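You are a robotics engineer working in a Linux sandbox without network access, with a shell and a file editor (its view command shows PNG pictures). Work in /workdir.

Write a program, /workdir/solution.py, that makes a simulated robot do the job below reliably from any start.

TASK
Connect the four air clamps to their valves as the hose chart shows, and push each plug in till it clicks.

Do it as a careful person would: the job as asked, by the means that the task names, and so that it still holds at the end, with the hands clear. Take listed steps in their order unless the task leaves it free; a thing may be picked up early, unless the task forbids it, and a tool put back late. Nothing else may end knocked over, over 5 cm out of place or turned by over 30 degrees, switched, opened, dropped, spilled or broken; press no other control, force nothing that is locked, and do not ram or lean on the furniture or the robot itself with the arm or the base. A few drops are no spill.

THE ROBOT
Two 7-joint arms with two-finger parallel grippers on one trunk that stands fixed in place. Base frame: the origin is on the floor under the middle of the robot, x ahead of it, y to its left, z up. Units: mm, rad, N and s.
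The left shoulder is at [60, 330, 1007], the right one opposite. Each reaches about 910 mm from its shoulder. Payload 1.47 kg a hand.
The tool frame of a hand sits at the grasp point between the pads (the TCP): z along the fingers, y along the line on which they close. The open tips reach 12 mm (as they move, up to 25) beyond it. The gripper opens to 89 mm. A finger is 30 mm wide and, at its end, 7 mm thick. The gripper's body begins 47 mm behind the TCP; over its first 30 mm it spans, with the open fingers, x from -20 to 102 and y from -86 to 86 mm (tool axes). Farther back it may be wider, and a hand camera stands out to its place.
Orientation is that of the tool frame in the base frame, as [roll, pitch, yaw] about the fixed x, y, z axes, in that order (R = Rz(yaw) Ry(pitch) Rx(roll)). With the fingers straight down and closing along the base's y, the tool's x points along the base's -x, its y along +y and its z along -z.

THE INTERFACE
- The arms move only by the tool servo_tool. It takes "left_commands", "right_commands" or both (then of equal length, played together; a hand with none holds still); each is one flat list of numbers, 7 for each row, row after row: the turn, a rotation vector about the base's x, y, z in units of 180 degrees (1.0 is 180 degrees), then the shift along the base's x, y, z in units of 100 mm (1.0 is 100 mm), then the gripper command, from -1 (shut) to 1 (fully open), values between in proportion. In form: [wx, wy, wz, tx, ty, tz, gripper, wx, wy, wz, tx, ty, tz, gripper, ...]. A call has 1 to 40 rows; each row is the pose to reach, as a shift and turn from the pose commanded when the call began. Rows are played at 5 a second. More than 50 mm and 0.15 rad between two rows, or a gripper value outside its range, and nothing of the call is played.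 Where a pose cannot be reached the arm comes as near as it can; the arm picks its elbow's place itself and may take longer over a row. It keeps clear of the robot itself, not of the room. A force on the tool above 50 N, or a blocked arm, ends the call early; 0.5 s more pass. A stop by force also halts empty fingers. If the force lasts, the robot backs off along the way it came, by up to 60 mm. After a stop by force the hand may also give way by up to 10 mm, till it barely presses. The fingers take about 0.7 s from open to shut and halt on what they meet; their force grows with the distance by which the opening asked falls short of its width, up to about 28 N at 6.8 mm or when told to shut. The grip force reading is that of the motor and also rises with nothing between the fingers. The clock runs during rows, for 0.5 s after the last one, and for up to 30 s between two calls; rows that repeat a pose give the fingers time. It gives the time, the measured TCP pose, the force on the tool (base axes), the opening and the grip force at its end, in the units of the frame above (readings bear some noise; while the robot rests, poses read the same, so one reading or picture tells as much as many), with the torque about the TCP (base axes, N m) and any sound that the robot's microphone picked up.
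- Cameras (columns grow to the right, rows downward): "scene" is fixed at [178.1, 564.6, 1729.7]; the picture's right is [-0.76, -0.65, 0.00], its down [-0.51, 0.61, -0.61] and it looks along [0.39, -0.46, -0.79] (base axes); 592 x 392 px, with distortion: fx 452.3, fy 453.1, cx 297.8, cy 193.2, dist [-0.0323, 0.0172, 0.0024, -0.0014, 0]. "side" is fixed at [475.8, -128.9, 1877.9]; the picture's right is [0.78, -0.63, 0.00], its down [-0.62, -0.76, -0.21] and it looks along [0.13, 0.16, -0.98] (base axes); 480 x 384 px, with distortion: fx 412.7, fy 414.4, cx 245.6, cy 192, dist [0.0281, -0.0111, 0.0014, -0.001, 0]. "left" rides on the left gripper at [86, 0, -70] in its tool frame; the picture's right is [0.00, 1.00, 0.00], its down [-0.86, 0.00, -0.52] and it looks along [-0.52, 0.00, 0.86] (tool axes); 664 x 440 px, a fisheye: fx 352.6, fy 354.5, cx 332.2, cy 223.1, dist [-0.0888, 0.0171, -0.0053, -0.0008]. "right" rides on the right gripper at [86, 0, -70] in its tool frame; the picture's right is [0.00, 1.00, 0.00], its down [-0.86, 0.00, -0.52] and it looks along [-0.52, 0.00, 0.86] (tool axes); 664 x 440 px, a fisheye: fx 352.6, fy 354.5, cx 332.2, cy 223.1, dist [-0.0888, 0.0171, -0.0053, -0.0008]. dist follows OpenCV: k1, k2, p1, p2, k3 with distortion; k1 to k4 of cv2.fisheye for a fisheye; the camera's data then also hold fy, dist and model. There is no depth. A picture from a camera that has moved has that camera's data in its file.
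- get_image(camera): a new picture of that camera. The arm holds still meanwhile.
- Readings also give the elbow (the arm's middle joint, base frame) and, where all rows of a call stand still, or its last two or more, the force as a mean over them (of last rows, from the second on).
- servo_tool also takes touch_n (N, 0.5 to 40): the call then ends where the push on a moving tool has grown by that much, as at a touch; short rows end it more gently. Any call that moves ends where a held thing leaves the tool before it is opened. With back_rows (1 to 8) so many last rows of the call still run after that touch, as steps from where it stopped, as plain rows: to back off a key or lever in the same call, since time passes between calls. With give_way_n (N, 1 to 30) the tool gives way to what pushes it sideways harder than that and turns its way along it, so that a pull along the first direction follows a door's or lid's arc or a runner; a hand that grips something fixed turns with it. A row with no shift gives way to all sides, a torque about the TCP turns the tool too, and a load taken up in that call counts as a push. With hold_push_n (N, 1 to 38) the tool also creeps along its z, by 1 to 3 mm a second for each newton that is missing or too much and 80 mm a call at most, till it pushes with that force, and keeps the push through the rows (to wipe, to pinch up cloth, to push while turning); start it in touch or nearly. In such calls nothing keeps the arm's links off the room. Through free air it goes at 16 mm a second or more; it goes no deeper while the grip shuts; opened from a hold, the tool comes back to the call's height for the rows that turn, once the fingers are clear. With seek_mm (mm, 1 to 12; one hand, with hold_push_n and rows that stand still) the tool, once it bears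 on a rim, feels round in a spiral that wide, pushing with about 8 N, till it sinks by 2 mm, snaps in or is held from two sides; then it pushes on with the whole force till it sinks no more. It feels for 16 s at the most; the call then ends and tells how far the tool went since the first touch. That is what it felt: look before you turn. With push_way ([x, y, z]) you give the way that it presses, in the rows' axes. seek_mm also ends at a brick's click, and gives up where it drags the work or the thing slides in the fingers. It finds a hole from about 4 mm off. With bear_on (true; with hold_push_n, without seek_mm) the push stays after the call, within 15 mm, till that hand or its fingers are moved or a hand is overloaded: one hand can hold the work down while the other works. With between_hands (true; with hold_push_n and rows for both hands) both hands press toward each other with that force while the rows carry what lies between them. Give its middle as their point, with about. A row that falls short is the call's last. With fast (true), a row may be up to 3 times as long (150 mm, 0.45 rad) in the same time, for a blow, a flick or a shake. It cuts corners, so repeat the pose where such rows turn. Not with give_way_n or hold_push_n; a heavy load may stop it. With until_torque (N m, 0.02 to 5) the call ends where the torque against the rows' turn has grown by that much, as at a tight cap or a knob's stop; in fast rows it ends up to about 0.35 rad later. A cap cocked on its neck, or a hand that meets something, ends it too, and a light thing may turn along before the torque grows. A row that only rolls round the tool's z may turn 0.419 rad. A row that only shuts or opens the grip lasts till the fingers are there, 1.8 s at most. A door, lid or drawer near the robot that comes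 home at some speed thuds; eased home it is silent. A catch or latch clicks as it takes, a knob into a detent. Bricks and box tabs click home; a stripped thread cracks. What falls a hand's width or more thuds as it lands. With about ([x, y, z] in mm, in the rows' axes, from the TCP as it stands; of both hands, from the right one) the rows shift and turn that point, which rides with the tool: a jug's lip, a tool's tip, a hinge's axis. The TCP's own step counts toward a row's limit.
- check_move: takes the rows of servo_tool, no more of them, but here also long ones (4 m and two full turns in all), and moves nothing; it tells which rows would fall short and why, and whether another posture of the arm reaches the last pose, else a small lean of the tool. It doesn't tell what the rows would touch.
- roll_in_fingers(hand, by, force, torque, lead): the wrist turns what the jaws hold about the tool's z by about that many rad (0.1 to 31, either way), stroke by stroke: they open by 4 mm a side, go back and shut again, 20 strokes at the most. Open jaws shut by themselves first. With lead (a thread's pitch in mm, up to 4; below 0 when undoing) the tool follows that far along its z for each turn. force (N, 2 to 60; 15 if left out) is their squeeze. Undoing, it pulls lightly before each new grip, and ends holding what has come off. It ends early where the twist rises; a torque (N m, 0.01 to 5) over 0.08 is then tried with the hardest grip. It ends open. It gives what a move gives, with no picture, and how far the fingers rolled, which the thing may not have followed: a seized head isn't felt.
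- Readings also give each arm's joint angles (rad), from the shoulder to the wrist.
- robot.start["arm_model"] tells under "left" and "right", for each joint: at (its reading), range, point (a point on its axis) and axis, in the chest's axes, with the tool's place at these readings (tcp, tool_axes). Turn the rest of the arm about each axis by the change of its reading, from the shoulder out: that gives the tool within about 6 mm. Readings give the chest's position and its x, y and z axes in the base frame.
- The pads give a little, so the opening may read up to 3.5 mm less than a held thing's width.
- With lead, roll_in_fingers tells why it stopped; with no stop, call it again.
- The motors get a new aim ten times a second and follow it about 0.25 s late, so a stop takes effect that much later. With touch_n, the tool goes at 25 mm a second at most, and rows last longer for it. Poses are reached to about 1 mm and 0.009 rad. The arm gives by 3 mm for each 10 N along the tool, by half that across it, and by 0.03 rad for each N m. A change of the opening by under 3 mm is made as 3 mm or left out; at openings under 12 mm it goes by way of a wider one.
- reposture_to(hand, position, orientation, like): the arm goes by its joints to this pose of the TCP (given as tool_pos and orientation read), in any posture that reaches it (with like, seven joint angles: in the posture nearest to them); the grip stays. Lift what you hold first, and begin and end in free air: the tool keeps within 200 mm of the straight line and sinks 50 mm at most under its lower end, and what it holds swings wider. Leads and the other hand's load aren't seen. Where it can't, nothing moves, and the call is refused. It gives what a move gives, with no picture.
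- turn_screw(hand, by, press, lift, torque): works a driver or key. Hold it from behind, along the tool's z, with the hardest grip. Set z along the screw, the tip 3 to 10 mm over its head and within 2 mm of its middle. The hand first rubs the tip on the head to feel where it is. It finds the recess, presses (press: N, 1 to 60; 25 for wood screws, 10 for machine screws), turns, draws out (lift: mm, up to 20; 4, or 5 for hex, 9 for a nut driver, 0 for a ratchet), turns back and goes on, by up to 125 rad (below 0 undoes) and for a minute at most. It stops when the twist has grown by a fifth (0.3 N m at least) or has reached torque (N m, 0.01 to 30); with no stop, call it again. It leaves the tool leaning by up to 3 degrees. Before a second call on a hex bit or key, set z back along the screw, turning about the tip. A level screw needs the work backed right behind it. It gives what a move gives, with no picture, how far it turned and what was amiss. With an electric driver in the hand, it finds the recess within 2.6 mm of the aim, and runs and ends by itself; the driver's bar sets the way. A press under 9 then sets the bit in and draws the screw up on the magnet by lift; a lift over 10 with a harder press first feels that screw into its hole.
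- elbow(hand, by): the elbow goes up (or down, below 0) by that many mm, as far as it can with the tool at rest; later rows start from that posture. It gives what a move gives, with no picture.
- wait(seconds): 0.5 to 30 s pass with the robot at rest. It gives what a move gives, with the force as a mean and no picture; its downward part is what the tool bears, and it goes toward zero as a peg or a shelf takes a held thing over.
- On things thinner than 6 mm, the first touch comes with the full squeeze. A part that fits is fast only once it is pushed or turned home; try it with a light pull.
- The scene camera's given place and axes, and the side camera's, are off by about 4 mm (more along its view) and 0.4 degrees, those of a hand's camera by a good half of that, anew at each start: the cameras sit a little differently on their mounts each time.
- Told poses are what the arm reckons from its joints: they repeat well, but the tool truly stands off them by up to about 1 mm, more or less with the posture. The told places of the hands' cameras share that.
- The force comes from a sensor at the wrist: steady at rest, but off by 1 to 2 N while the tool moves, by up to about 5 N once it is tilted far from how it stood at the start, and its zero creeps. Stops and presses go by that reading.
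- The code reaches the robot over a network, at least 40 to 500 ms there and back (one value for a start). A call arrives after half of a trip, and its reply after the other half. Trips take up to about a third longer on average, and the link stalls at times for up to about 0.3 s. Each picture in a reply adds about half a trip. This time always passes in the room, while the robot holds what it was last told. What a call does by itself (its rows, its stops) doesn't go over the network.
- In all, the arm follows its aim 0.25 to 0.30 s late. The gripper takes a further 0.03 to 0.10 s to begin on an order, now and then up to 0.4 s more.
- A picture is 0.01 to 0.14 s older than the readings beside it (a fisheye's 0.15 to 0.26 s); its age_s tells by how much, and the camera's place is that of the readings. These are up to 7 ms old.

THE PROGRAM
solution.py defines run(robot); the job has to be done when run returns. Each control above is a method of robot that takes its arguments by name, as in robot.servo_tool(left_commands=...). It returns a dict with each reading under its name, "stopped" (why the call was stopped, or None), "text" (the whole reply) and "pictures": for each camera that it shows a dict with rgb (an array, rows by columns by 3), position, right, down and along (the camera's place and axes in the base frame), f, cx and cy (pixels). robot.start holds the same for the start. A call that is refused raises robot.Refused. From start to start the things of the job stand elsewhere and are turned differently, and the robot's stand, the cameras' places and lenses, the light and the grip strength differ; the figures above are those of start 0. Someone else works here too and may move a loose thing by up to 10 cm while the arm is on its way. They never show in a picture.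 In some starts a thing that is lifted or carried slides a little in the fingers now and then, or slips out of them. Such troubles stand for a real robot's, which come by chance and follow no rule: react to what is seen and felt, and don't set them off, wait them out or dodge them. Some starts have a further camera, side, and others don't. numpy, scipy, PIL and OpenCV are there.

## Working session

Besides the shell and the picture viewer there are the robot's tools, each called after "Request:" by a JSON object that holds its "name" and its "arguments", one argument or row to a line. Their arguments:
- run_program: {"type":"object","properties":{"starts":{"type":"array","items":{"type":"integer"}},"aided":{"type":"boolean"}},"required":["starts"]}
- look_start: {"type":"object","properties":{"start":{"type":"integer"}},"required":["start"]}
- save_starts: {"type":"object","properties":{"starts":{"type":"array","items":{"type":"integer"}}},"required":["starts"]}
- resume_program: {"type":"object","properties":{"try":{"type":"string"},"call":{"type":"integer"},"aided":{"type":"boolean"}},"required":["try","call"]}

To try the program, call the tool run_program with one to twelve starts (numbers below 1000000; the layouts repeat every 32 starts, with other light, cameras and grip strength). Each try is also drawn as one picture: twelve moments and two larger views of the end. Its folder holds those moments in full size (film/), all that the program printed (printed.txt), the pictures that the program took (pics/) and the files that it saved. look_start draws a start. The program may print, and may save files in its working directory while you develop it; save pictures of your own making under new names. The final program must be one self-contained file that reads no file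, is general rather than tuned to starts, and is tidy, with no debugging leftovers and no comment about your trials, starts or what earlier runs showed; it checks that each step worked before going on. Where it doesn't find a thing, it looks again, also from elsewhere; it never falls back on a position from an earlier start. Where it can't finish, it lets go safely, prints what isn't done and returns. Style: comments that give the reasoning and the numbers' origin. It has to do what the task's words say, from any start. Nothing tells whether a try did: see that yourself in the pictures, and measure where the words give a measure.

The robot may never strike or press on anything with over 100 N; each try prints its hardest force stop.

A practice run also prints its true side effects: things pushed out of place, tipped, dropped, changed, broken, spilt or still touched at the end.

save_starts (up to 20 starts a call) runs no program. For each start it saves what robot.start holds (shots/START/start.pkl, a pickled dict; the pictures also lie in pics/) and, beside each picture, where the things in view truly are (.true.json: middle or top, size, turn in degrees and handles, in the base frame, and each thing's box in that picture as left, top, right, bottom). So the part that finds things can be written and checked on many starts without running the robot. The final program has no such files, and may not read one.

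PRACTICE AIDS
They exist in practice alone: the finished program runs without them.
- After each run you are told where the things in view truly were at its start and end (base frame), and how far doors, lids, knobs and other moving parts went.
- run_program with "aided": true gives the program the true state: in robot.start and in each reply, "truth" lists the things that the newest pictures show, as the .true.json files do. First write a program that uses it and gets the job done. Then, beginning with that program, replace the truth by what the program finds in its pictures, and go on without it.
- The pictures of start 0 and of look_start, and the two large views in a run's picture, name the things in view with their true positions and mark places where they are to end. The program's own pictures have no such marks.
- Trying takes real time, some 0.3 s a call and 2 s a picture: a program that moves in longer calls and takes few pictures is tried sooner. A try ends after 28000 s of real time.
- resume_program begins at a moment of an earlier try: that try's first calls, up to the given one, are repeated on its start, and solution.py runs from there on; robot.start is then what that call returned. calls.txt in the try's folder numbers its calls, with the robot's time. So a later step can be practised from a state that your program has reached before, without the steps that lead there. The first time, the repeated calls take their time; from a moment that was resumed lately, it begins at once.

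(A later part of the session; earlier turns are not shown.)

```bash
cd /workdir && cat src/g_plan.py src/i_job.py
```

```text
# ------------------------------------------------------------------ planning

GRASP_AT = 12.0             # the fingers' corner goes to the middle of the hexagon
CORNER_GAP = 1.0            # that corner over the bench when the fingers shut
HOME_DEPTH = 10.5           # a clicked plug's tip under the port's mouth
SLANTS = np.radians([30, 35, 25, 40, 45, 50, 55])    # angles between a held plug and the fingers
STEEP_SLANTS = np.radians([85, 70])                  # likewise, for a plug that is only to be turned round
# Where the camera stands off an upright plug, for the right arm. By choice it
# faces the robot: the fingers then shut along the row, and the arm reaches farthest.
FRONTS = np.radians([175, 185, 160, 193, 145, 222, 130, 232])
LANDING = 235.0             # a hose that is laid out ends about this far from its first port
UPRIGHT = np.pi / 2


def holding(way, front, slant):
    """Tool axes that hold a plug pointing along way, the camera on its front side."""
    return frame(np.cos(slant) * way - np.sin(slant) * front, np.sin(slant) * way + np.cos(slant) * front)


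def corner_pose(point, axes):
    """The tool pose that puts the fingers' lowest corner at a point."""
    x = FINGER_HALF * np.clip(-50 * axes[2, 0], -1, 1)
    return point - axes @ [x, 0, FINGER_TIP], axes


def shifted(pose, shift):
    return pose[0] + shift, pose[1]


class Grasp:
    """How a lying plug is taken: low from behind, by the fingers' corner.

    The fingers then stand only slant off the plug's axis, so that the hand can
    go down between the other plugs once the plug is upright.
    """

    def __init__(self, plug, slant, floor):
        self.plug, self.slant = plug, min(slant, STEEP_SLANTS[0] - plug.tilt)
        # The fingers' end slopes toward the tip; 9.6 mm across it passes the port's collar, which it has to clear.
        middle = plug.at(min(GRASP_AT, PLUG_TIP - HOME_DEPTH - 9.6 * np.tan(min(slant, SLANTS.max()))))
        corner = middle - plug.top * (middle[2] - floor - CORNER_GAP) / plug.top[2]
        self.pose = corner_pose(corner, holding(plug.way, plug.top, self.slant))
        self.hover = shifted(self.pose, 55 * UP - 30 * plug.way)
        # The plug's tip, its direction and its side toward the camera, in tool axes.
        self.tip, self.way, self.front = np.array([plug.at(PLUG_TIP) - self.pose[0], plug.way, plug.top]) @ self.pose[1]

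    def tip_pose(self, point, axes):
        return point - axes @ self.tip, axes

    def upright(self, point, front):
        return self.tip_pose(point, holding(-UP, heading(front), self.slant))

    def carry(self, stations):
        """Poses that take the plug through stations of (its tip's place, pitch, yaw)."""
        keys = np.array([np.r_[point, pitch, yaw] for point, pitch, yaw in stations])
        steps = [keys[0]]
        for last, key in zip(keys, keys[1:]):
            count = int(max(np.linalg.norm((key - last)[:3]) / 80, np.linalg.norm((key - last)[3:]) / 0.4)) + 1
            steps += list(np.linspace(last, key, count + 1)[1:])
        axes = [turn(UP * yaw) @ turn(self.plug.side * (pitch - self.plug.tilt)) @ self.pose[1] for *_, pitch, yaw in steps]
        return [self.tip_pose(step[:3], a) for step, a in zip(steps, axes)]


class Errand:
    """Where a plug has to go.

    A hose's first plug has a direction outward from its port in which the rest
    of the hose is to be laid; its second has the anchor, the first one's port.
    """

    def __init__(self, arm, port, anchor=None, outward=None):
        self.arm, self.port, self.mouth, self.outward = arm, port, arm.plate.mouth(port), outward
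        self.anchor = None if anchor is None else arm.plate.mouth(anchor)

    def hang(self):
        """Where the first plug is held for the whole hose to hang clear of the bench."""
        return self.mouth + 300 * heading(self.outward) + 240 * UP

    def route(self, grasp, yaw, standing=None):
        """Poses from the bench, or from the mouth that the plug is standing in, to just over the port.

        Turns are made with the fingers straight down, where they cost the least reach.
        Standing plugs reach 35 mm over the mouths, and their hoses about 90 mm.
        """
        tip, steep = grasp.plug.at(PLUG_TIP), UPRIGHT - grasp.slant
        stations = [(tip + 25 * UP, grasp.plug.tilt, 0)]
        if self.anchor is None:
            # A hose remembers its fold: carried low, it flips its other plug onto the plate.
            # So it is hung up, that plug is set down, and the hose is drawn straight toward the port.
            way, inward = heading(self.outward), wrap(self.outward + np.pi - grasp.plug.angle)
            if standing is None:
                stations += [((tip + self.hang()) / 2 + 105 * UP, 0.4, inward / 2)]
            else:
                stations = [(standing + 25 * UP, UPRIGHT, 0), (standing + 220 * UP, steep, 0)]
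            stations += [(self.hang(), steep, inward), (self.mouth + 220 * way + 140 * UP, UPRIGHT, inward),
                         (self.mouth + 30 * way + 95 * UP, UPRIGHT, yaw)]
        else:
            # An arc over the anchor leaves the hose no slack to snag with.
            stations += [(0.7 * tip + 0.3 * self.anchor + 140 * UP, steep, 0.15 * yaw),
                         (self.anchor + 180 * UP, steep, 0.9 * yaw), (self.mouth + 105 * UP, UPRIGHT, yaw)]
        poses = grasp.carry(stations + [(self.mouth + 55 * UP, UPRIGHT, yaw), (self.mouth + 22 * UP, UPRIGHT, yaw)])
        return poses[:1] + [self.arm.drawn_in(pose) for pose in poses[1:-1]] + poses[-1:]


class Planner:
    """Finds grasps and routes that one arm can follow."""

    def __init__(self, arm, room):
        self.arm, self.room, self.plate = arm, room, arm.plate

    def lying(self, point, angle):
        return Plug(None, np.r_[point[:2], self.plate.bench + PLUG_AXIS], angle, 0)

    def reaches(self, poses, gap=4):
        return self.room.track(self.arm, self.room.posture(self.arm, poses[0], gap), poses[1:], gap) is not None

    def takes(self, grasp, onward=()):
        """Whether the arm can make a grasp, with reach to spare for a closer look's corrections, and go on."""
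        return (self.arm.span(*grasp.pose) < WRIST_REACH + 22
                and self.reaches([self.arm.drawn_in(grasp.hover), grasp.pose, *onward]))

    def grasp(self, plug, errand):
        """A grasp and a turn about the vertical that bring a plug to its port, or None."""
        for slant in SLANTS:
            grasp = Grasp(plug, slant, self.plate.bench)
            if not self.takes(grasp):
                continue
            for front in -self.arm.side * FRONTS:
                down = grasp.upright(errand.mouth - (HOME_DEPTH + 3) * UP, front)
                if not self.reaches([down]):
                    continue
                short = wrap(front - plug.angle)
                for yaw in (short, short - 2 * np.pi * np.sign(short)):
                    if abs(yaw) < 5.3 and self.takes(grasp, errand.route(grasp, yaw) + [down]):
                        return grasp, yaw
        return None

    def turning(self, bench, plug, errand):
        """For a plug that points the wrong way: a steep grasp to turn it with, then as for grasp; or None."""
        steeps = (Grasp(plug, slant, self.plate.bench) for slant in STEEP_SLANTS)
        steep = next((grasp for grasp in steeps if self.takes(grasp)), None)
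        if steep is None:
            return None
        room, options = bench.room_without([plug]), []
        for swing, x, y in itertools.product(np.radians(range(-120, 121, 15)), range(-50, 26, 25), range(-50, 51, 25)):
            angle = plug.angle + swing
            spot = self.lying(plug.at(GRASP_AT) + [x, y, 0] - GRASP_AT * heading(angle), angle)
            taut = errand.anchor is not None and (np.linalg.norm(spot.neck - errand.anchor)
                                                  > max(LANDING + 20, np.linalg.norm(plug.neck - errand.anchor)))
            if (not taut and bench.grid.sample(room, spot.at(np.arange(-12, 33, 11))).min() > 15
                    and self.arm.span(*Grasp(spot, SLANTS[1], self.plate.bench).pose) < WRIST_REACH + 10):
                options.append((abs(swing) / 0.8 + np.hypot(x, y) / 30, len(options), spot))
        for _, _, spot in sorted(options)[:25]:
            plan = self.grasp(spot, errand)
            if plan and self.takes(steep, [Grasp(spot, slant, self.plate.bench).pose
                                           for slant in np.linspace(steep.slant, plan[0].slant, 3)]):
                return steep, *plan
        return None

    def unplugging(self, port, errand):
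        """A grasp of a standing plug, its pose, and the route and turn that lay its hose out anew; or None."""
        mouth = self.plate.mouth(port)
        for slant, front, goal in itertools.product(SLANTS, -self.arm.side * FRONTS, -self.arm.side * FRONTS[:3]):
            grasp = Grasp(self.lying(mouth, front), slant, self.plate.bench)
            pose = grasp.upright(mouth - HOME_DEPTH * UP, front)
            route = errand.route(grasp, goal - front, mouth)
            if self.reaches([pose] + route + [grasp.upright(errand.mouth - (HOME_DEPTH + 3) * UP, goal)]):
                return grasp, pose, route, goal - front
        return None

    def lanes(self, bench, link, own):
        """Directions from a link's outer port to lay its hose in, the roomiest first.

        The hose's own plugs, and what can be traced from them, are no obstacles.
        """
        room = bench.room_without(own)
        mouth, second = self.plate.mouth(link[0]), Errand(self.arm, link[1], link[0])
        options = []
        for angle in self.arm.side * np.radians(np.arange(45, 116, 5)):
            # The hose leaves the hand on the side away from the robot, and lands 0.12 rad off that way.
            errand = Errand(self.arm, link[0], outward=angle + 0.12 * self.arm.side)
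            spot = self.lying(mouth + LANDING * heading(angle), angle)
            gaps = bench.grid.sample(room, spot.at(np.arange(-60, 61, 15.0)))
            # Nearer to the robot than the plate's clamps, the plug could swing over the bench's edge.
            if self.plate.local(errand.hang())[0] > -115:
                options.append((10 * abs(abs(angle) - 1.4) - np.minimum(gaps, 45).mean() - 0.5 * min(gaps.min(), 30),
                                angle, errand, spot))
        for _, angle, errand, spot in sorted(options):
            hanging = (errand.hang() + 30 * UP, frame(-UP, -heading(angle)))
            if self.reaches([hanging]) and self.grasp(spot, second):
                yield errand, spot

    def staging_spots(self, bench, plug, errand):
        """A few bare places beside the plate from which a loose hose's plug can be brought to its port."""
        side, options = self.arm.side, []
        for x, y, angle in itertools.product(range(-120, 140, 20), range(200, 440, 20), (90, 60, 30, 0)):
            spot = self.lying(self.plate.centre + [x, side * y, 0], -side * np.radians(angle))
            room = bench.grid.sample(bench.room, spot.at(np.array([-40, -20, 0, 20, 45]))).min()
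            if room > 12:
                options.append((max(0, 40 - room) / 5 + np.linalg.norm(spot.neck - plug.neck) / 200
                                + abs(angle - 70) / 60 + abs(wrap(spot.angle - plug.angle)) / 2, len(options), spot))
        spots = []
        for _, _, spot in sorted(options):
            # A margin of 25 mm and 15 degrees, since a towed plug does not land exactly.
            beyond = self.lying(spot.neck + [25, 0, 0], spot.angle - side * 0.25)
            if (all(spot.distance(other) > 35 for other in spots)
                    and self.reaches([Grasp(beyond, SLANTS[0], self.plate.bench).pose]) and self.grasp(spot, errand)):
                spots.append(spot)
                if len(spots) == 4:
                    break
        return spots

    def tow(self, bench, plug, spots):
        """Where to take a plug's hose, and the poses that lay the plug on one of the spots; or None."""
        course = bench.course(plug)
        course = np.c_[course, np.full(len(course), self.plate.bench + 0.5)]
        things = np.maximum(np.maximum(*bench.colour.values()), bench.steel)
        options = []
        for index in range(4, 14):
            way = unit(course[index - 1] - course[index + 1])
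            busy = max(bench.spots(things, np.r_[course[index, :2], azimuth(way)], lattice(range(-14, 15, 2), (side,)))
                       for side in (-17, -14, -11, -8, 8, 11, 14, 17))
            for skew, slant, flip in itertools.product((0, -25, 25, -50, 50), (90, 70, 110, 55, 42), (0, 1)):
                cost = 20 * busy + 0.3 * index + abs(skew) / 30 + abs(slant - 80) / 40
                options.append((cost, index, azimuth(way) + np.radians(skew), np.radians(slant), flip))
        tried = set()
        for _, index, angle, slant, flip in sorted(options):
            key = (index // 4, round(angle / 0.3), slant, flip)
            take = corner_pose(course[index], holding(heading(angle + flip * np.pi), UP, slant))
            if key in tried or tried.add(key) or not self.reaches([shifted(take, 60 * UP), take], 6):
                continue
            for spot in spots:
                # The plug is hung up, set down on its tip, and laid by drawing the hose back.
                lead = PLUG_BOOT + HOSE_STEP * index
                end = spot.at(-lead) + (3 - PLUG_AXIS) * UP
                start, over = course[index], end + (lead + 25) * spot.way
                yaw = wrap(spot.angle - angle)
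                poses = [corner_pose(start + (lead + 45) * UP + (over - start) * share, turn(UP * yaw * share) @ take[1])
                         for share in np.linspace(0, 1, 7)]
                poses += [corner_pose(p, poses[-1][1]) for p in (end + 15 * spot.way + 6 * UP, end)]
                if self.reaches([take] + poses, 6):
                    return take, poses
        return None


# ------------------------------------------------------------------- the job

# Shifts of the survey's eye (ahead, outward, up), for another look after a setback.
VIEWPOINTS = ((0, 0, 0), (-70, 40, -40), (30, -50, -50))


def clutter(bench, plug):
    """How much of other hoses and plugs lies where the fingers take a plug, 0 to 1.

    A hose along the fingers' way reads 1, one across it 0.2, and one over the plug thrice that.
    """
    pose, paint = np.r_[plug.neck[:2], plug.angle], np.maximum(*bench.colour.values())
    return max(weight * bench.spots(image, pose, lattice(np.arange(3, 20), (side,)))
               for image, sides, weight in ((paint, range(-18, 19, 2), 1), (paint, (0,), 3),
                                            (bench.steel, (-17, -14, 14, 17), 1))
               for side in sides)


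def is_free(bench, plug):
    """Whether a plug can be taken as it lies.

    A hose across the first 70 mm of its own would be caught between that and the fingers, and come along.
    """
    return clutter(bench, plug) < 0.4 and bench.uncovered(plug) > 70


def hoses(bench, plugs):
    """The plugs of one colour in groups, as the hoses most likely join them."""
    costs = {(i, j): bench.pair_cost(plugs[i], plugs[j]) for i, j in itertools.combinations(range(len(plugs)), 2)}
    choices = [pairs for count in range(3) for pairs in itertools.combinations(costs, count)
               if len({i for pair in pairs for i in pair}) == 2 * count]
    best = min(choices, key=lambda pairs: sum(costs[pair] - 24 for pair in pairs))
    groups = [[plugs[i] for i in pair] for pair in best]
    # False finds score under 0.45.
    return groups + [[p] for p in plugs if p.score > 0.45 and not any(p in group for group in groups)]


def free_end(bench, plugs, anchor, spare):
    """The plug whose hose comes from the anchor, or None.

    Taking a plug of the colour's other hose would join the wrong ports, so a choice also
    has to account for that hose, whose plugs were last seen as spare. Costs are as in a trace.
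    """
    def moved(plug):
        return min([8] + [plug.distance(old) / 5 for old in spare])

    def rest_cost(rest):
        ways = [(24 if spare else 0, ())]
        if spare:
            ways += [(14 + moved(p), (p,)) for p in rest]
            ways += [((moved(a) + moved(b) + bench.pair_cost(a, b)) / 2, (a, b)) for a, b in itertools.combinations(rest, 2)]
        return min(cost + 15 * sum(p.score > 0.45 and p not in used for p in rest) for cost, used in ways)

    options = [(10 + rest_cost(plugs), 0, None)]
    for plug in plugs:
        if plug.score > 0.35 and np.linalg.norm(plug.neck - anchor) < HOSE_LENGTH + 20:
            cost = 6 * (1 - plug.score) + 8 - moved(plug) + bench.anchor_cost(plug, anchor) / 2
            options.append((cost + rest_cost([p for p in plugs if p is not plug]), len(options), plug))
    return min(options)[2]


class Job:
    def __init__(self, robot):
        self.room = Room()
        self.hands = {name: Hand(robot, name, self.room) for name in ("left", "right")}
        self.busy = None
        self.links = []     # (hand, outer port, inner port), in the order of work
        self.spare = {}     # for a hand and a colour, the plugs of the hose not yet taken
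        self.setbacks = 0
        self.tows = 0

    def use(self, hand):
        """Gives the bench to one hand at a time."""
        for other in self.hands.values():
            if other is not hand and self.busy in (other, None):
                other.park()
        self.busy = hand

    def begin(self, hand, bench, links):
        """Takes the easiest hose for one of the links and plugs it into the outer port."""
        planner, plugs, options = Planner(hand, self.room), bench.plugs(), []
        for link in links:
            mine = [p for p in plugs if p.colour == link[0][2]][:5]
            errand = Errand(hand, link[0], outward=hand.side * 1.6)
            # A plug in the outermost port would stand in the way of the hose from the one beside it.
            outermost = link[0][2] == ("blue" if hand.side > 0 else "yellow")
            for own in hoses(bench, mine):
                for plug in own:
                    cost = (12 * clutter(bench, plug) + 6 * max(clutter(bench, p) for p in own) + 4 * (2 - len(own))
                            + np.linalg.norm(plug.neck - errand.mouth) / 100 + (0 if planner.grasp(plug, errand) else 3)
                            + 4 * outermost + 8 * (not is_free(bench, plug))
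                            + 3 * any(bench.uncovered(p) < HOSE_LENGTH for p in own))
                    options.append((cost, len(options), link, plug, own, [p for p in mine if p not in own and p.score > 0.45]))
        if not options:
            raise Setback("no hose was found")
        _, _, link, plug, own, self.spare[hand, link[0][2]] = min(options)
        errands = [errand for errand, _ in itertools.islice(planner.lanes(bench, link, own), 3)]
        if not errands:
            raise Setback("there is no room to lay a hose out")
        if not self.bring(hand, bench, plug, errands):
            self.tow(hand, planner.tow(bench, plug, planner.staging_spots(bench, plug, errands[0])))

    def finish(self, hand, bench, link):
        """Plugs in the second end of a hose that has its first in one of the link's ports."""
        planner, colour = Planner(hand, self.room), link[0][2]
        plugs = [p for p in bench.plugs() if p.colour == colour]
        plug = None
        if link[0] in self.room.filled:
            plug = free_end(bench, plugs, hand.plate.mouth(link[0]), self.spare[hand, colour])
        if plug and self.bring(hand, bench, plug, [Errand(hand, link[1], link[0])]):
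            return
        lanes = list(itertools.islice(planner.lanes(bench, link, [plug] if plug else []), 6))
        # The hose springs back from any other way than straight out from its port.
        tow = plug and self.tows < 2 and planner.tow(bench, plug, [spot for _, spot in lanes if spot.distance(plug) > 35])
        if tow:
            self.tow(hand, tow)
            return
        # Wherever the free end has got to, the plugged one can be found: start from that again.
        port = link[0] if link[0] in self.room.filled else link[1]
        for errand, _ in lanes:
            plan = planner.unplugging(port, errand)
            if plan:
                grasp, pose, route, yaw = plan
                self.tows = 0
                hand.unplug(pose, grasp.plug.angle, port)
                hand.insert(grasp, route, grasp.plug.angle + yaw, errand.port)
                return
        raise Setback("a hose's second plug is out of reach")

    def bring(self, hand, bench, plug, errands):
        """Does one of the errands with a plug if it can be taken where it lies; tells whether it could."""
        planner = Planner(hand, self.room)
        for turning, errand in itertools.product((False, True), errands if is_free(bench, plug) else []):
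            plan = planner.turning(bench, plug, errand) if turning else planner.grasp(plug, errand)
            if plan:
                *_, low, yaw = plan
                grasp = hand.pick(plan[0])
                if turning:
                    grasp = hand.turn_round(grasp, low)
                yaw += wrap(low.plug.angle - grasp.plug.angle)
                hand.insert(grasp, errand.route(grasp, yaw), grasp.plug.angle + yaw, errand.port)
                self.tows = 0
                return True
        return False

    def tow(self, hand, plan):
        if not plan:
            raise Setback("a plug is out of reach")
        self.tows += 1
        hand.tow(*plan)

    def check_ports(self):
        """Strikes off the plugged ports that are seen to be open."""
        hand = self.busy
        hand.forget("pop")
        scores = plugged(hand.port_views(hand.plate.centre), hand.plate)
        self.room.filled -= {port for port, score in zip(PORTS, scores) if score < -0.2}

    def step(self):
        """Does the next thing that the ports' state asks for."""
        todo = sorted((l for l in self.links if not self.room.filled >= set(l[1:])),
                      key=lambda l: -len(self.room.filled & set(l[1:])))
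        hand, outer, inner = todo[0]
        self.use(hand)
        bench = hand.survey(VIEWPOINTS[self.setbacks % len(VIEWPOINTS)])
        if self.room.filled & {outer, inner}:
            self.finish(hand, bench, (outer, inner))
        else:
            self.begin(hand, bench, [l[1:] for l in todo if l[1][:2] == outer[:2]])

    def share_out(self, clamps):
        """Gives each arm the two valves and clamps nearer to it, and sets the order of work.

        Links that end at an inner valve come first: their hoses are the ones that others sag onto.
        """
        pairs = sorted(enumerate(clamps), key=sum)
        for hand, share in ((self.hands["left"], pairs[:2]), (self.hands["right"], pairs[2:])):
            for valve, clamp in share:
                outer, inner = sorted([("valve", valve), ("clamp", clamp)], key=lambda block: hand.side * block[1])
                self.links += [(hand, (*outer, colour), (*inner, colour)) for colour in COLOURS]
        self.links.sort(key=lambda link: (link[1][0], link[0].side * (1 if link[1][0] == "clamp" else -1)))

    def prepare(self):
        for hand in self.hands.values():
            self.use(hand)
            hand.find_plate()
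        self.share_out(self.busy.read_chart())

    def work(self):
        self.prepare()
        idle = 0
        while len(self.room.filled) < len(PORTS) and idle < 8:
            before = len(self.room.filled)
            try:
                self.step()
                self.setbacks = 0
                # A pop is a plug coming out of its port.
                if self.busy.heard("pop") or len(self.room.filled) == len(PORTS):
                    self.check_ports()
            except Setback as setback:
                print("trying again:", setback)
                self.setbacks += 1
                self.busy.set_opening(GRASP_OPENING)
            idle = 0 if len(self.room.filled) > before else idle + 1
        self.busy.park()


def run(robot):
    job = Job(robot)
    try:
        job.work()
    except Setback as setback:
        print("not done:", setback)
```

```bash
cd /workdir && cat src/h_hand.py; cat lg.py mkres.py sp.py
```

```text
# ------------------------------------------------------------------ handling

GRASP_OPENING = 20.0        # 3.5 mm to spare on either side of the hexagon's corners
# Places (toward the camera, sideways) at which a port's hole is felt for. The camera
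# cannot see how a held plug lies toward or away from it, so that way comes first.
FEELING = ((0, 0), (4, 0), (-4, 0), (8, 0), (-8, 0), (0, 0), (0, 3), (0, -3), (12, 0), (-12, 0))
SAFE_HEIGHT = 190.0         # finger tips over the bench between steps: over the hoses' arches


class Hand(Arm):
    """An arm that gets about the room, looks, and handles plugs."""

    def __init__(self, robot, name, room):
        super().__init__(robot, name)
        self.room = room

    def lack(self, pose):
        """How far a pose's finger tips are under the safe height."""
        return self.room.bench + SAFE_HEIGHT - (pose[0] + FINGER_TIP * pose[1][:, 2])[2]

    def overhead(self, pose):
        """Poses at the safe height over a pose, drawn in more and more for the sake of reach."""
        inward = heading(azimuth(self.pivots[0] - pose[0]))
        return [shifted(pose, max(0, self.lack(pose)) * UP + back * inward) for back in (0, 30, 60, 100)]

    def rise(self):
        if self.lack((self.pos, self.axes)) > 10:
            poses = self.overhead((self.pos, self.axes))
            self.travel(next((p for p in poses if self.room.track(self, self.joints, [p], 0) is not None), poses[-1]))

    def go(self, pose):
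        """Brings the empty hand to a pose from above."""
        self.rise()
        postures = (self.room.posture(self, p) for p in self.overhead(pose))
        above = next((joints for joints in postures if joints is not None), None)
        if above is None:
            raise Setback(f"the {self.name} arm cannot reach a pose")
        if not self.room.swing_is_clear(self, self.joints, above):
            # Drawn in and up, the hand can turn as it likes.
            for joints in (self.joints, above):
                self.swing(np.r_[joints[0], 0.0, -0.3, 1.5, 0.0, 1.3, joints[6]])
        self.swing(above)
        self.travel(pose)

    def park(self):
        self.go((np.array([380.0, 520.0 * self.side, 1080.0]), frame(-UP, [0, -self.side, 0])))

    def look_from(self, eye, target, top):
        """A picture from eye; the hand rolls a little where the wrist needs that."""
        eye, target = np.array(eye, float), np.array(target, float)
        poses = [aimed(eye, target, turn(unit(eye - target) * roll) @ top)
                 for roll in (0, 0.25, -0.25, 0.5, -0.5, 0.8, -0.8)]
        self.go(next((p for p in poses if self.room.posture(self, p) is not None), poses[0]))
        return self.look()

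    def port_views(self, middle):
        """Three close pictures of the ports, from places well apart."""
        s = self.side
        near = np.array([middle[0], s * max(s * middle[1], 40), middle[2]])
        self.opening = FULL_OPENING
        return [self.look_from(near + eye, middle, top) for eye, top in (
            ([-110, 30 * s, 235], [-1, -0.5 * s, 0]), ([-30, 70 * s, 260], [0, -s, 0]), ([10, 0, 260], [1, 0, 0]))]

    def find_plate(self):
        """Finds the ports, and this hand's camera error, from four different views."""
        s = self.side
        for y in (50, -150, 250, 0):
            view = self.look_from([500, s * max(y + 30, 0), BENCH_GUESS + 340], [660, s * y, BENCH_GUESS], [-1, 0, 0])
            pose = search_plate(view)
            if pose is None:
                continue
            plate, mount, agreeing = fit_plate([view] + self.port_views(pose[:3]), pose)
            if agreeing >= 32:
                # Each arm keeps its own plate, which takes up that arm's own errors.
                self.plate, self.mount = plate, mount
                self.room.plate, self.room.bench = plate, plate.bench
                return
        raise Setback("the plate with the ports was not found")

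    def read_chart(self):
        """Finds the chart behind the plate; returns each valve's clamp."""
        centre = self.plate.centre
        for eye, aside in (([-130, 60, 260], 0), ([-60, -60, 240], -120), ([-60, 160, 240], 160), ([-200, 100, 300], 0)):
            view = self.look_from(centre + np.multiply(eye, [1, self.side, 1]), centre + [330, aside * self.side, 130], -UP)
            chart = find_chart(view, self.plate)
            clamps = chart and chart.read(view)
            if clamps:
                self.room.chart = chart
                return clamps
        raise Setback("the hose chart could not be read")

    def survey(self, shift):
        """Maps this arm's side of the bench from two pictures taken from one point."""
        centre, s = self.plate.centre, self.side
        below = np.array([centre[0] + 20, centre[1] + 280 * s, self.plate.bench])
        eye = below + 340 * UP + np.multiply(shift, [1, s, 1])
        poses = [aimed(eye, below + [0, s * y, 0], np.array([0, -s, 0])) for y in (170, -50)]
        self.go(poses[0])
        self.set_opening(FULL_OPENING)
        views = [self.look()]
        self.travel(poses[1])
        views.append(self.look())
        return Map(views, self.plate, (centre[0] - 220, centre[0] + 300), sorted([centre[1], centre[1] + 620 * s]))

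    # On the bench

    def feel_bench(self, pose):
        """Lowers the open fingers' corner to the bench, and lifts it off again by a hair."""
        self.follow([shifted(pose, -5 * UP)], 1.5, touch_n=3)
        self.follow([(np.r_[pose[0][:2], self.pos[2] + CORNER_GAP], pose[1])])

    def touch_down(self, pose):
        self.opening = GRASP_OPENING
        self.travel(shifted(pose, 25 * UP), shifted(pose, 12 * UP), rest=1)
        self.feel_bench(pose)

    def tow(self, take, poses):
        self.go(shifted(take, 60 * UP))
        self.touch_down(take)
        self.set_opening(0)
        # The hose is 4 mm thick, and the pads give by 1 mm.
        if not 1 < self.width < 5.5:
            raise Setback(f"the fingers shut to {self.width} mm, which is not one hose")
        self.travel(*poses, step=20)
        self.set_opening(GRASP_OPENING)

    def shut_on_plug(self):
        self.set_opening(0)
        # The hexagon is 11 mm over its flats and 12.7 mm over its corners.
        if not 10.2 < self.width < 13.6:
            raise Setback(f"the fingers shut to {self.width} mm, which is not the plug alone")

    def inspect(self, grasp):
        """The plug as two close looks show it: their parallax tells how high its neck is."""
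        (x, y, _), plug = grasp.plug.neck, grasp.plug
        sightings, slopes = [], []
        for move, aside in ((self.go, 30), (self.travel, -30)):
            move(self.drawn_in(shifted(grasp.hover, aside * plug.side + 10 * UP)))
            close = Map([self.look()], self.plate, (x - 70, x + 70), (y - 70, y + 70), 0.5)
            seen = [p for p in close.plugs(0.2) if p.colour == plug.colour and p.distance(plug) < 14]
            if not seen:
                raise Setback("the plug is no longer there")
            sightings.append(seen[0])
            slopes.append((close.eye - seen[0].neck) / (close.eye - seen[0].neck)[2])
        spread = slopes[0] - slopes[1]
        # The 1.5 mm taken off are the measure's noise; most plugs lie flat.
        height = np.clip((sightings[1].neck - sightings[0].neck) @ spread / (spread @ spread + 0.01), 0, 20)
        height = min(height, max(0, 2 * (height - 1.5)))
        # A lifted plug rests on its hexagon's front edge, and from 18 degrees on, on its nipple.
        tilt = np.interp(height, [0, 7, 12.7, 20], np.radians([0, 18, 30, 45]))
        neck = (sightings[0].neck + sightings[1].neck + height * (slopes[0] + slopes[1])) / 2
        return Plug(plug.colour, neck, azimuth(sightings[0].way + sightings[1].way), plug.score, tilt)

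    def pick(self, grasp):
        """Takes a plug after a close look at it; returns the grasp as it was made."""
        made = Grasp(self.inspect(grasp), grasp.slant, self.plate.bench)
        self.touch_down(made.pose)
        self.shut_on_plug()
        return made

    def turn_round(self, steep, low):
        """Sets a steeply held plug down as the low grasp has it, and changes to that grasp.

        The fingers open only just and stay on the bench, or the hose would turn the plug back under them.
        """
        held = steep.plug
        plug = Plug(held.colour, np.r_[low.plug.neck[:2], held.neck[2]], low.plug.angle, held.score, held.tilt)
        grasps = [Grasp(plug, slant, self.plate.bench) for slant in np.linspace(steep.slant, low.slant, 7)]
        poses = [shifted(grasp.pose, (self.pos[2] - steep.pose[0][2] - CORNER_GAP - 1.5) * UP) for grasp in grasps]
        self.travel(shifted(steep.pose, 16 * UP), shifted(poses[0], 18 * UP), poses[0], step=10)
        self.set_opening(self.width + 1.5)
        self.travel(*poses, step=10)
        self.slide(grasps[-1], plug.colour)
        self.shut_on_plug()
        return grasps[-1]

    def slide(self, grasp, colour):
        """How much farther out than reckoned the camera sees the plug's boot; None if that is hidden."""
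        view = self.look()
        along = np.arange(-26, 32, 0.25)
        spots = (grasp.tip + 4.5 * grasp.front + np.multiply.outer(along - PLUG_TIP, grasp.way)[:, None]
                 + np.multiply.outer([-11, 11, -2.7, 0, 2.7], [0, 1, 0]))
        tint = warmth(view.sample(view.rgb, self.pos + spots @ self.axes.T)) * (1 if colour == "yellow" else -1)
        paint = ramp(tint, 0.2, 0.45)
        # The other colour, or this one on the fingers as well, is a hose that passes in front.
        shown = (1 - paint[:, :2].max(1)) * (1 - ramp(-tint[:, 2:], 0.3, 0.5).max(1))
        # The boot is 9 mm of paint before 15 mm of steel; its face looks 0.7 mm farther out than it is.
        fits = np.correlate((paint[:, 2:].mean(1) - 0.5) * shown, np.r_[np.full(36, 1 / 36), np.full(60, -1 / 60)], "valid")
        face = fits.argmax() + 36
        return along[face] - 0.7 if fits.max() > 0.45 and shown[face - 8:face + 12].mean() > 0.7 else None

    def sight(self, grasp, colour):
        """Corrects where the plug's tip is taken to be; tells whether the camera could see that."""
        slide = self.slide(grasp, colour)
        grasp.tip = grasp.tip + (slide or 0) * grasp.way
        return slide is not None

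    # At the port

    def depth(self, grasp, mouth):
        return mouth[2] - (self.pos + self.axes @ grasp.tip)[2]

    def lean(self, by, load):
        """Presses down by that many mm more (about 1 N each) and yields to the side load.

        The arm gives mostly in its shoulder. Turning the aim about the shoulder
        makes up for just that, where aiming straight down would bend the plug.
        """
        lever = self.pos - self.pivots[0]
        spin = unit(np.cross(UP, lever)) * by / np.hypot(*lever[:2])
        shift = np.cross(spin, lever) + 0.1 * load * [1, 1, 0]
        count = int(abs(by) / 2.5) + 1
        self.send([(spin * k / count, shift * k / count) for k in range(1, count + 1)])

    def ease(self, rest):
        """Takes the load off the hand, so that it doesn't jump when it opens."""
        for _ in range(4):
            load = self.force - rest
            if abs(load[2]) < 2.5 and np.linalg.norm(load) < 4.5:
                break
            self.lean(-0.8 * load[2], load)

    def stir(self, grasp, mouth, front):
        """Circles the nipple just over the port, to push off a hose that sags onto it.

        Such a hose would be pinched under the hexagon. 11 mm out, it drops between the collars.
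        """
        axes = np.array([heading(front), heading(front + np.pi / 2)])
        standing = np.reshape([self.plate.mouth(port) for port in self.room.filled], (-1, 3))
        path = [mouth + 8 * UP, mouth + 1.5 * UP]
        for angle in front + np.arange(10) * np.pi / 4:
            for radius in (11, 8, 5, 0):
                point = mouth + radius * heading(angle) + 1.5 * UP
                # The fingers, as far up as a standing plug reaches, cover this box.
                if box_distance((standing - point) @ axes.T, [-8, -14], [45, 14]).min(initial=9) > 8:
                    break
            path.append(point)
        self.travel(*[grasp.upright(point, front) for point in path + [mouth + 1.5 * UP]], step=6)

    def seat(self, grasp, aim, front):
        """Sets the nipple down at the aim; if it sinks in there, returns the force at rest."""
        self.travel(grasp.upright(aim + 4 * UP, front))
        self.travel(grasp.upright(aim + 3 * UP, front), rest=2)
        rest, touched = self.force, None
        for _ in range(16):
            load, depth = self.force - rest, self.depth(grasp, aim)
            if touched is None and load[2] > 1.5:
                touched = depth
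            if load[2] > 11 or depth > HOME_DEPTH:
                break
            if touched is None:
                self.send([(np.zeros(3), -2 * UP)])
            else:
                self.lean(3, load)
        # In the hole the nipple sinks by 2 to 4 mm under 11 N; on the rim it stays put.
        if touched is not None and touched < 6 and depth - touched > 1.2:
            return rest
        self.ease(rest)
        return None

    def push(self, grasp, mouth, rest):
        """Leans on the plug till it has clicked and is right down, or till the fingers slip.

        The click takes about 22 N. A hand that gets deeper than the plug can go is slipping on it.
        """
        for _ in range(16):
            load = self.force - rest
            if load[2] > (22 if self.heard("snap") else 30) or self.depth(grasp, mouth) > HOME_DEPTH + 1:
                break
            self.lean(4 if load[2] < 16 else 2.5, load)
        self.ease(rest)

    def regrip(self, grasp, mouth):
        """Takes the standing plug anew, deeper between the pads, where they hold 30 N rather than 18."""
        axes = self.axes
        self.set_opening(19)
        self.travel((mouth + max(13, 9 + 5 * np.tan(grasp.slant)) * UP - axes @ [-3, 0, FINGER_TIP], axes), step=8, rest=2)
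        rest = self.force
        self.shut_on_plug()
        # A plug that is seated but not home stands about 5.5 mm deep.
        grasp.tip = (mouth - 5.5 * UP - self.pos) @ self.axes
        return rest

    @staticmethod
    def doorway(pose, front):
        """Poses that lead the open fingers off a standing plug, away from its hose."""
        return [shifted(pose, 25 * heading(front) + 25 * UP), shifted(pose, 50 * heading(front) + 90 * UP)]

    def press_home(self, grasp, port, rest):
        """Pushes a seated plug in; tells whether it clicked."""
        mouth = self.plate.mouth(port)
        self.forget("snap")
        self.push(grasp, mouth, rest)
        for _ in range(2):
            # A plug that is seen right down without a click went down beside the port, and must not be let go.
            if self.heard("snap") or (self.sight(grasp, port[2]) and self.depth(grasp, mouth) > HOME_DEPTH - 1.2):
                break
            self.push(grasp, mouth, self.regrip(grasp, mouth))
        return self.heard("snap")

    def insert(self, grasp, route, front, port):
        """Carries the held plug along the route and pushes it home."""
        mouth = self.plate.mouth(port)
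        self.travel(*route, step=30)
        pushes, fresh = 0, True
        for ahead, aside in FEELING:
            if self.width < 8:
                raise Setback("the plug slipped out of the fingers")
            if fresh:
                self.sight(grasp, port[2])
                self.stir(grasp, mouth, front)
            rest = self.seat(grasp, mouth + ahead * heading(front) + aside * heading(front + np.pi / 2), front)
            fresh = rest is not None
            if fresh and self.press_home(grasp, port, rest):
                self.room.filled.add(port)
                self.set_opening(22)
                self.travel(*self.doorway((self.pos, self.axes), front), step=20)
                return
            self.travel((self.pos + (self.depth(grasp, mouth) + (20 if fresh else 7)) * UP, self.axes), step=6)
            pushes += fresh
            if pushes == 3:
                break
        # Rather than dropped on the plate, the plug is taken back the way it came.
        self.travel(*route[::-1], step=30)
        raise Setback("the plug did not go in")

    def unplug(self, pose, front, port):
        doorway = self.doorway(pose, front)
        self.opening = 24
        self.go(doorway[1])
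        self.travel(doorway[0], pose, step=12)
        self.shut_on_plug()
        self.room.filled.discard(port)
        self.travel(shifted(pose, 35 * UP), step=5)
import sys,re
# compact log: one line per step
run=sys.argv[1]; t0=float(sys.argv[2]) if len(sys.argv)>2 else 0; t1=float(sys.argv[3]) if len(sys.argv)>3 else 1e9
out=[];cur=None
for l in open(f'runs/{run}/log.txt'):
    m=re.match(r' *([\d.]+) #(\d+) (.*)',l)
    if not m: out.append(l.rstrip()); continue
    t,c,r=float(m[1]),m[2],m[3].strip()
    if not t0<=t<=t1: continue
    if r.startswith('> begin') or r.startswith('> finish'):
        out.append('%4.0f #%s %s %s'%(t,c,r[2:3].upper(),r.split()[2])); continue
    if not out: out.append('')
    if r.startswith('< bring'):
        p=r.split(); s=' %s %s%s'%(p[4],p[5][2:].rstrip(')') if p[-1]=='False' else '','' if p[-1]=='True' else '-')
        if not out[-1].endswith(s): out[-1]+=s
    elif r.startswith('< free_end') and r.endswith('None'): out[-1]+=' fe=None'
    elif r.startswith('< sight'):
        a,b=r.split()[-1].split('/'); b=float(b)
        if a=='?' or (b<-10 and abs(float(a))>2.5) or (b>-10 and not 4.5<b<7) : out[-1]+=' %s/%.0f'%(a,b)
    elif r.startswith('< inspect') and ')t' in r: out[-1]+=' '+r[r.index(')t')+1:]
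    elif r.startswith('< press_home') and 'False' in r: out[-1]+=' NOTHOME'
    elif r.startswith('< seat') and 'None' in r: out[-1]+=' x'
    elif r.startswith('clutter'): p=r.split(); out[-1]+=(' c'+p[1])*(float(p[1])>.3)+(' u'+p[3])*(float(p[3])<200)
    elif r.startswith('errand'): out[-1]+=' >'+r.split()[1]
    elif r.startswith('truez'): out[-1]+=' z'+r[7:-1].replace('.0','') if not re.search('80[5-7]',r) else ''
    elif r.startswith('> turn_round'): out[-1]+=' TURN'
    elif r.startswith('< plugged'): v=[float(x) for x in r[r.index('[')+1:-1].split()]; out[-1]+=' CHK(%d,%.1f)'%(sum(x>0 for x in v),min(v,key=abs))
    elif r.startswith('> regrip'): out[-1]+=' rg'
    elif r.startswith('> tow'): out[-1]+=' TOW'
    elif r.startswith('> unplug'): out[-1]+=' UNPLUG'
    elif r.startswith('PRINT'): out[-1]+=' !'+r[20:75]
    elif r.startswith(('servo','repos','wait')):
        for w in ('pop','thud','crack','force','blocked','left the'):
            if w in r and 'as was asked' not in r: out[-1]+=' [%s#%s]'%(w,c)
last=None
for o in out:
    if o[10:]!=last: print(o)
    last=o[10:]
# mkres.py RUN CALL NSTEPS : writes res.py, a tail that takes up a run's state at a call
import sys,re,pickle
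from rr import *
run,call,n=sys.argv[1],int(sys.argv[2]),int(sys.argv[3])
cal={h:calib(run,h) for h in ('left','right')}
V=[View(load(f),cal['right'][1]) for f in files(run) if 'right' in f]; ch=find_chart(V[4],cal['right'][0])
filled=set(); last=None; P={'%s%d%s'%(p[0][0].upper(),p[1]+1,p[2][0]):p for p in PORTS}
for l in open(f'runs/{run}/log.txt'):
    m=re.match(r' *[\d.]+ #(\d+) (.*)',l)
    if not m or int(m[1])>call: continue
    r=m[2]
    if r.startswith('errand'): last=P[r.split()[1]]
    if 'press_home' in r and r.endswith('True'): filled.add(last)
    if r.startswith('> unplug'): filled.discard(P[re.findall(r'[CV]\d[by]',r)[-1]] if re.findall(r'[CV]\d[by]',r) else last)
st=pickle.load(open('shots/%d/start.pkl'%(int(run.split('start')[1])%32),'rb'))
keep={k:st[k] for k in ('arm_model','chest axes','chest position')}
keep=json.loads(json.dumps(keep,default=lambda a:a.tolist()))
open('res.py','w').write(f'''

def _prep(j):
    for n, (pose, m) in {({h:(np.r_[p.centre,azimuth(p.axes[:,0])].tolist(),m.tolist()) for h,(p,m) in cal.items()})}.items():
        h = j.hands[n]; h.plate = j.room.plate = Plate(pose); h.mount = np.array(m); j.room.bench = h.plate.bench
        for c in COLOURS: j.spare[h, c] = []
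    j.room.chart = Chart([0] * 5); j.room.chart.centre = np.array({ch.centre.tolist()}); j.room.chart.axes = np.array({ch.axes.tolist()})
    j.room.filled = {filled or 'set()'}; j.share_out([1, 3, 0, 2])
    j.busy = min(j.hands.values(), key=lambda h: -h.pos[0])
Job.prepare = _prep
_st = Job.step; _N = [0]
def _step(j):
    _N[0] += 1
    if _N[0] > {n}: raise KeyError('enough')
    _st(j)
Job.step = _step
_r2 = _run
def _run(robot):
    robot.start = dict({keep}, **robot.start)
    try: _r2(robot)
    except KeyError as e:
        if e.args[0] != 'enough': raise
''')
print(len(filled))
# sp.py out cols run:c0:c1 ... : crops of the hand camera's pictures between calls
import sys,cv2,numpy as np
from rr import bycall
from mont import montage
ims=[]
for a in sys.argv[3:]:
    run,c0,c1=a.split(':')
    for c,f in bycall(run).items():
        if int(c0)<=c<=int(c1):
            im=cv2.imread(f)[150:350,232:432].copy(); cv2.putText(im,'%s#%d'%(run[9:],c),(3,14),0,.45,(0,0,255),1); ims.append(im)
montage(ims,int(sys.argv[2]),sys.argv[1]); print(len(ims))
```

Request:
{"name": "resume_program", "arguments": {
  "try": "018_start1",
  "call": 621,
  "aided": true
}}

```text
start 1: the program ran to its end; ended at 991 s after 71 calls; force stops 0; side effects: none; picture: runs/019_start1/film.png
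truly, at the start (base frame, mm): blue hose middle [573.0, 264.0, 743.0]; blue hose plug middle [569.0, 157.0, 746.0], turned 78.0 degrees; blue hose plug middle [532.0, 165.0, 746.0], turned 78.0 degrees; yellow hose middle [608.0, -430.0, 743.0]; yellow hose plug middle [610.0, -323.0, 746.0], turned 99.0 degrees; yellow hose plug middle [572.0, -329.0, 746.0], turned 99.0 degrees; blue hose middle [730.0, -320.0, 746.0]; blue hose plug middle [806.0, -245.0, 746.0], turned 47.0 degrees; blue hose plug middle [768.0, -242.0, 746.0], turned 160.0 degrees; yellow hose middle [696.0, 273.0, 743.0]; yellow hose plug middle [699.0, 166.0, 746.0], turned 81.0 degrees; yellow hose plug middle [661.0, 172.0, 746.0], turned 81.0 degrees; blue hose middle [761.0, 257.0, 743.0]; blue hose plug middle [770.0, 150.0, 746.0], turned 85.0 degrees; blue hose plug middle [732.0, 153.0, 746.0], turned 84.0 degrees; yellow hose middle [745.0, -435.0, 743.0]
truly, at the end (base frame, mm): blue hose middle [725.0, -3.0, 843.0]; blue hose plug middle [712.0, 67.0, 806.0], turned -174.0 degrees; blue hose plug middle [654.0, -8.0, 778.0], turned -67.0 degrees; yellow hose middle [704.0, -136.0, 826.0]; yellow hose plug middle [624.0, -208.0, 807.0], turned -19.0 degrees; yellow hose plug middle [711.0, -48.0, 807.0], turned 52.0 degrees; blue hose middle [700.0, -114.0, 822.0]; blue hose plug middle [712.0, -12.0, 806.0], turned 174.0 degrees; blue hose plug middle [625.0, -172.0, 806.0], turned -5.0 degrees; yellow hose middle [708.0, -21.0, 826.0]; yellow hose plug middle [711.0, -128.0, 807.0], turned -103.0 degrees; yellow hose plug middle [625.0, 32.0, 806.0], turned -145.0 degrees; blue hose middle [710.0, 13.0, 825.0]; blue hose plug middle [712.0, -92.0, 806.0], turned -86.0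 degrees; blue hose plug middle [625.0, 68.0, 806.0], turned -168.0 degrees; yellow hose middle [740.0, -435.0, 743.0]
trying again: the fingers shut to 0.0 mm, which is not the plug alone
end t=991 real=132 calls=71
```

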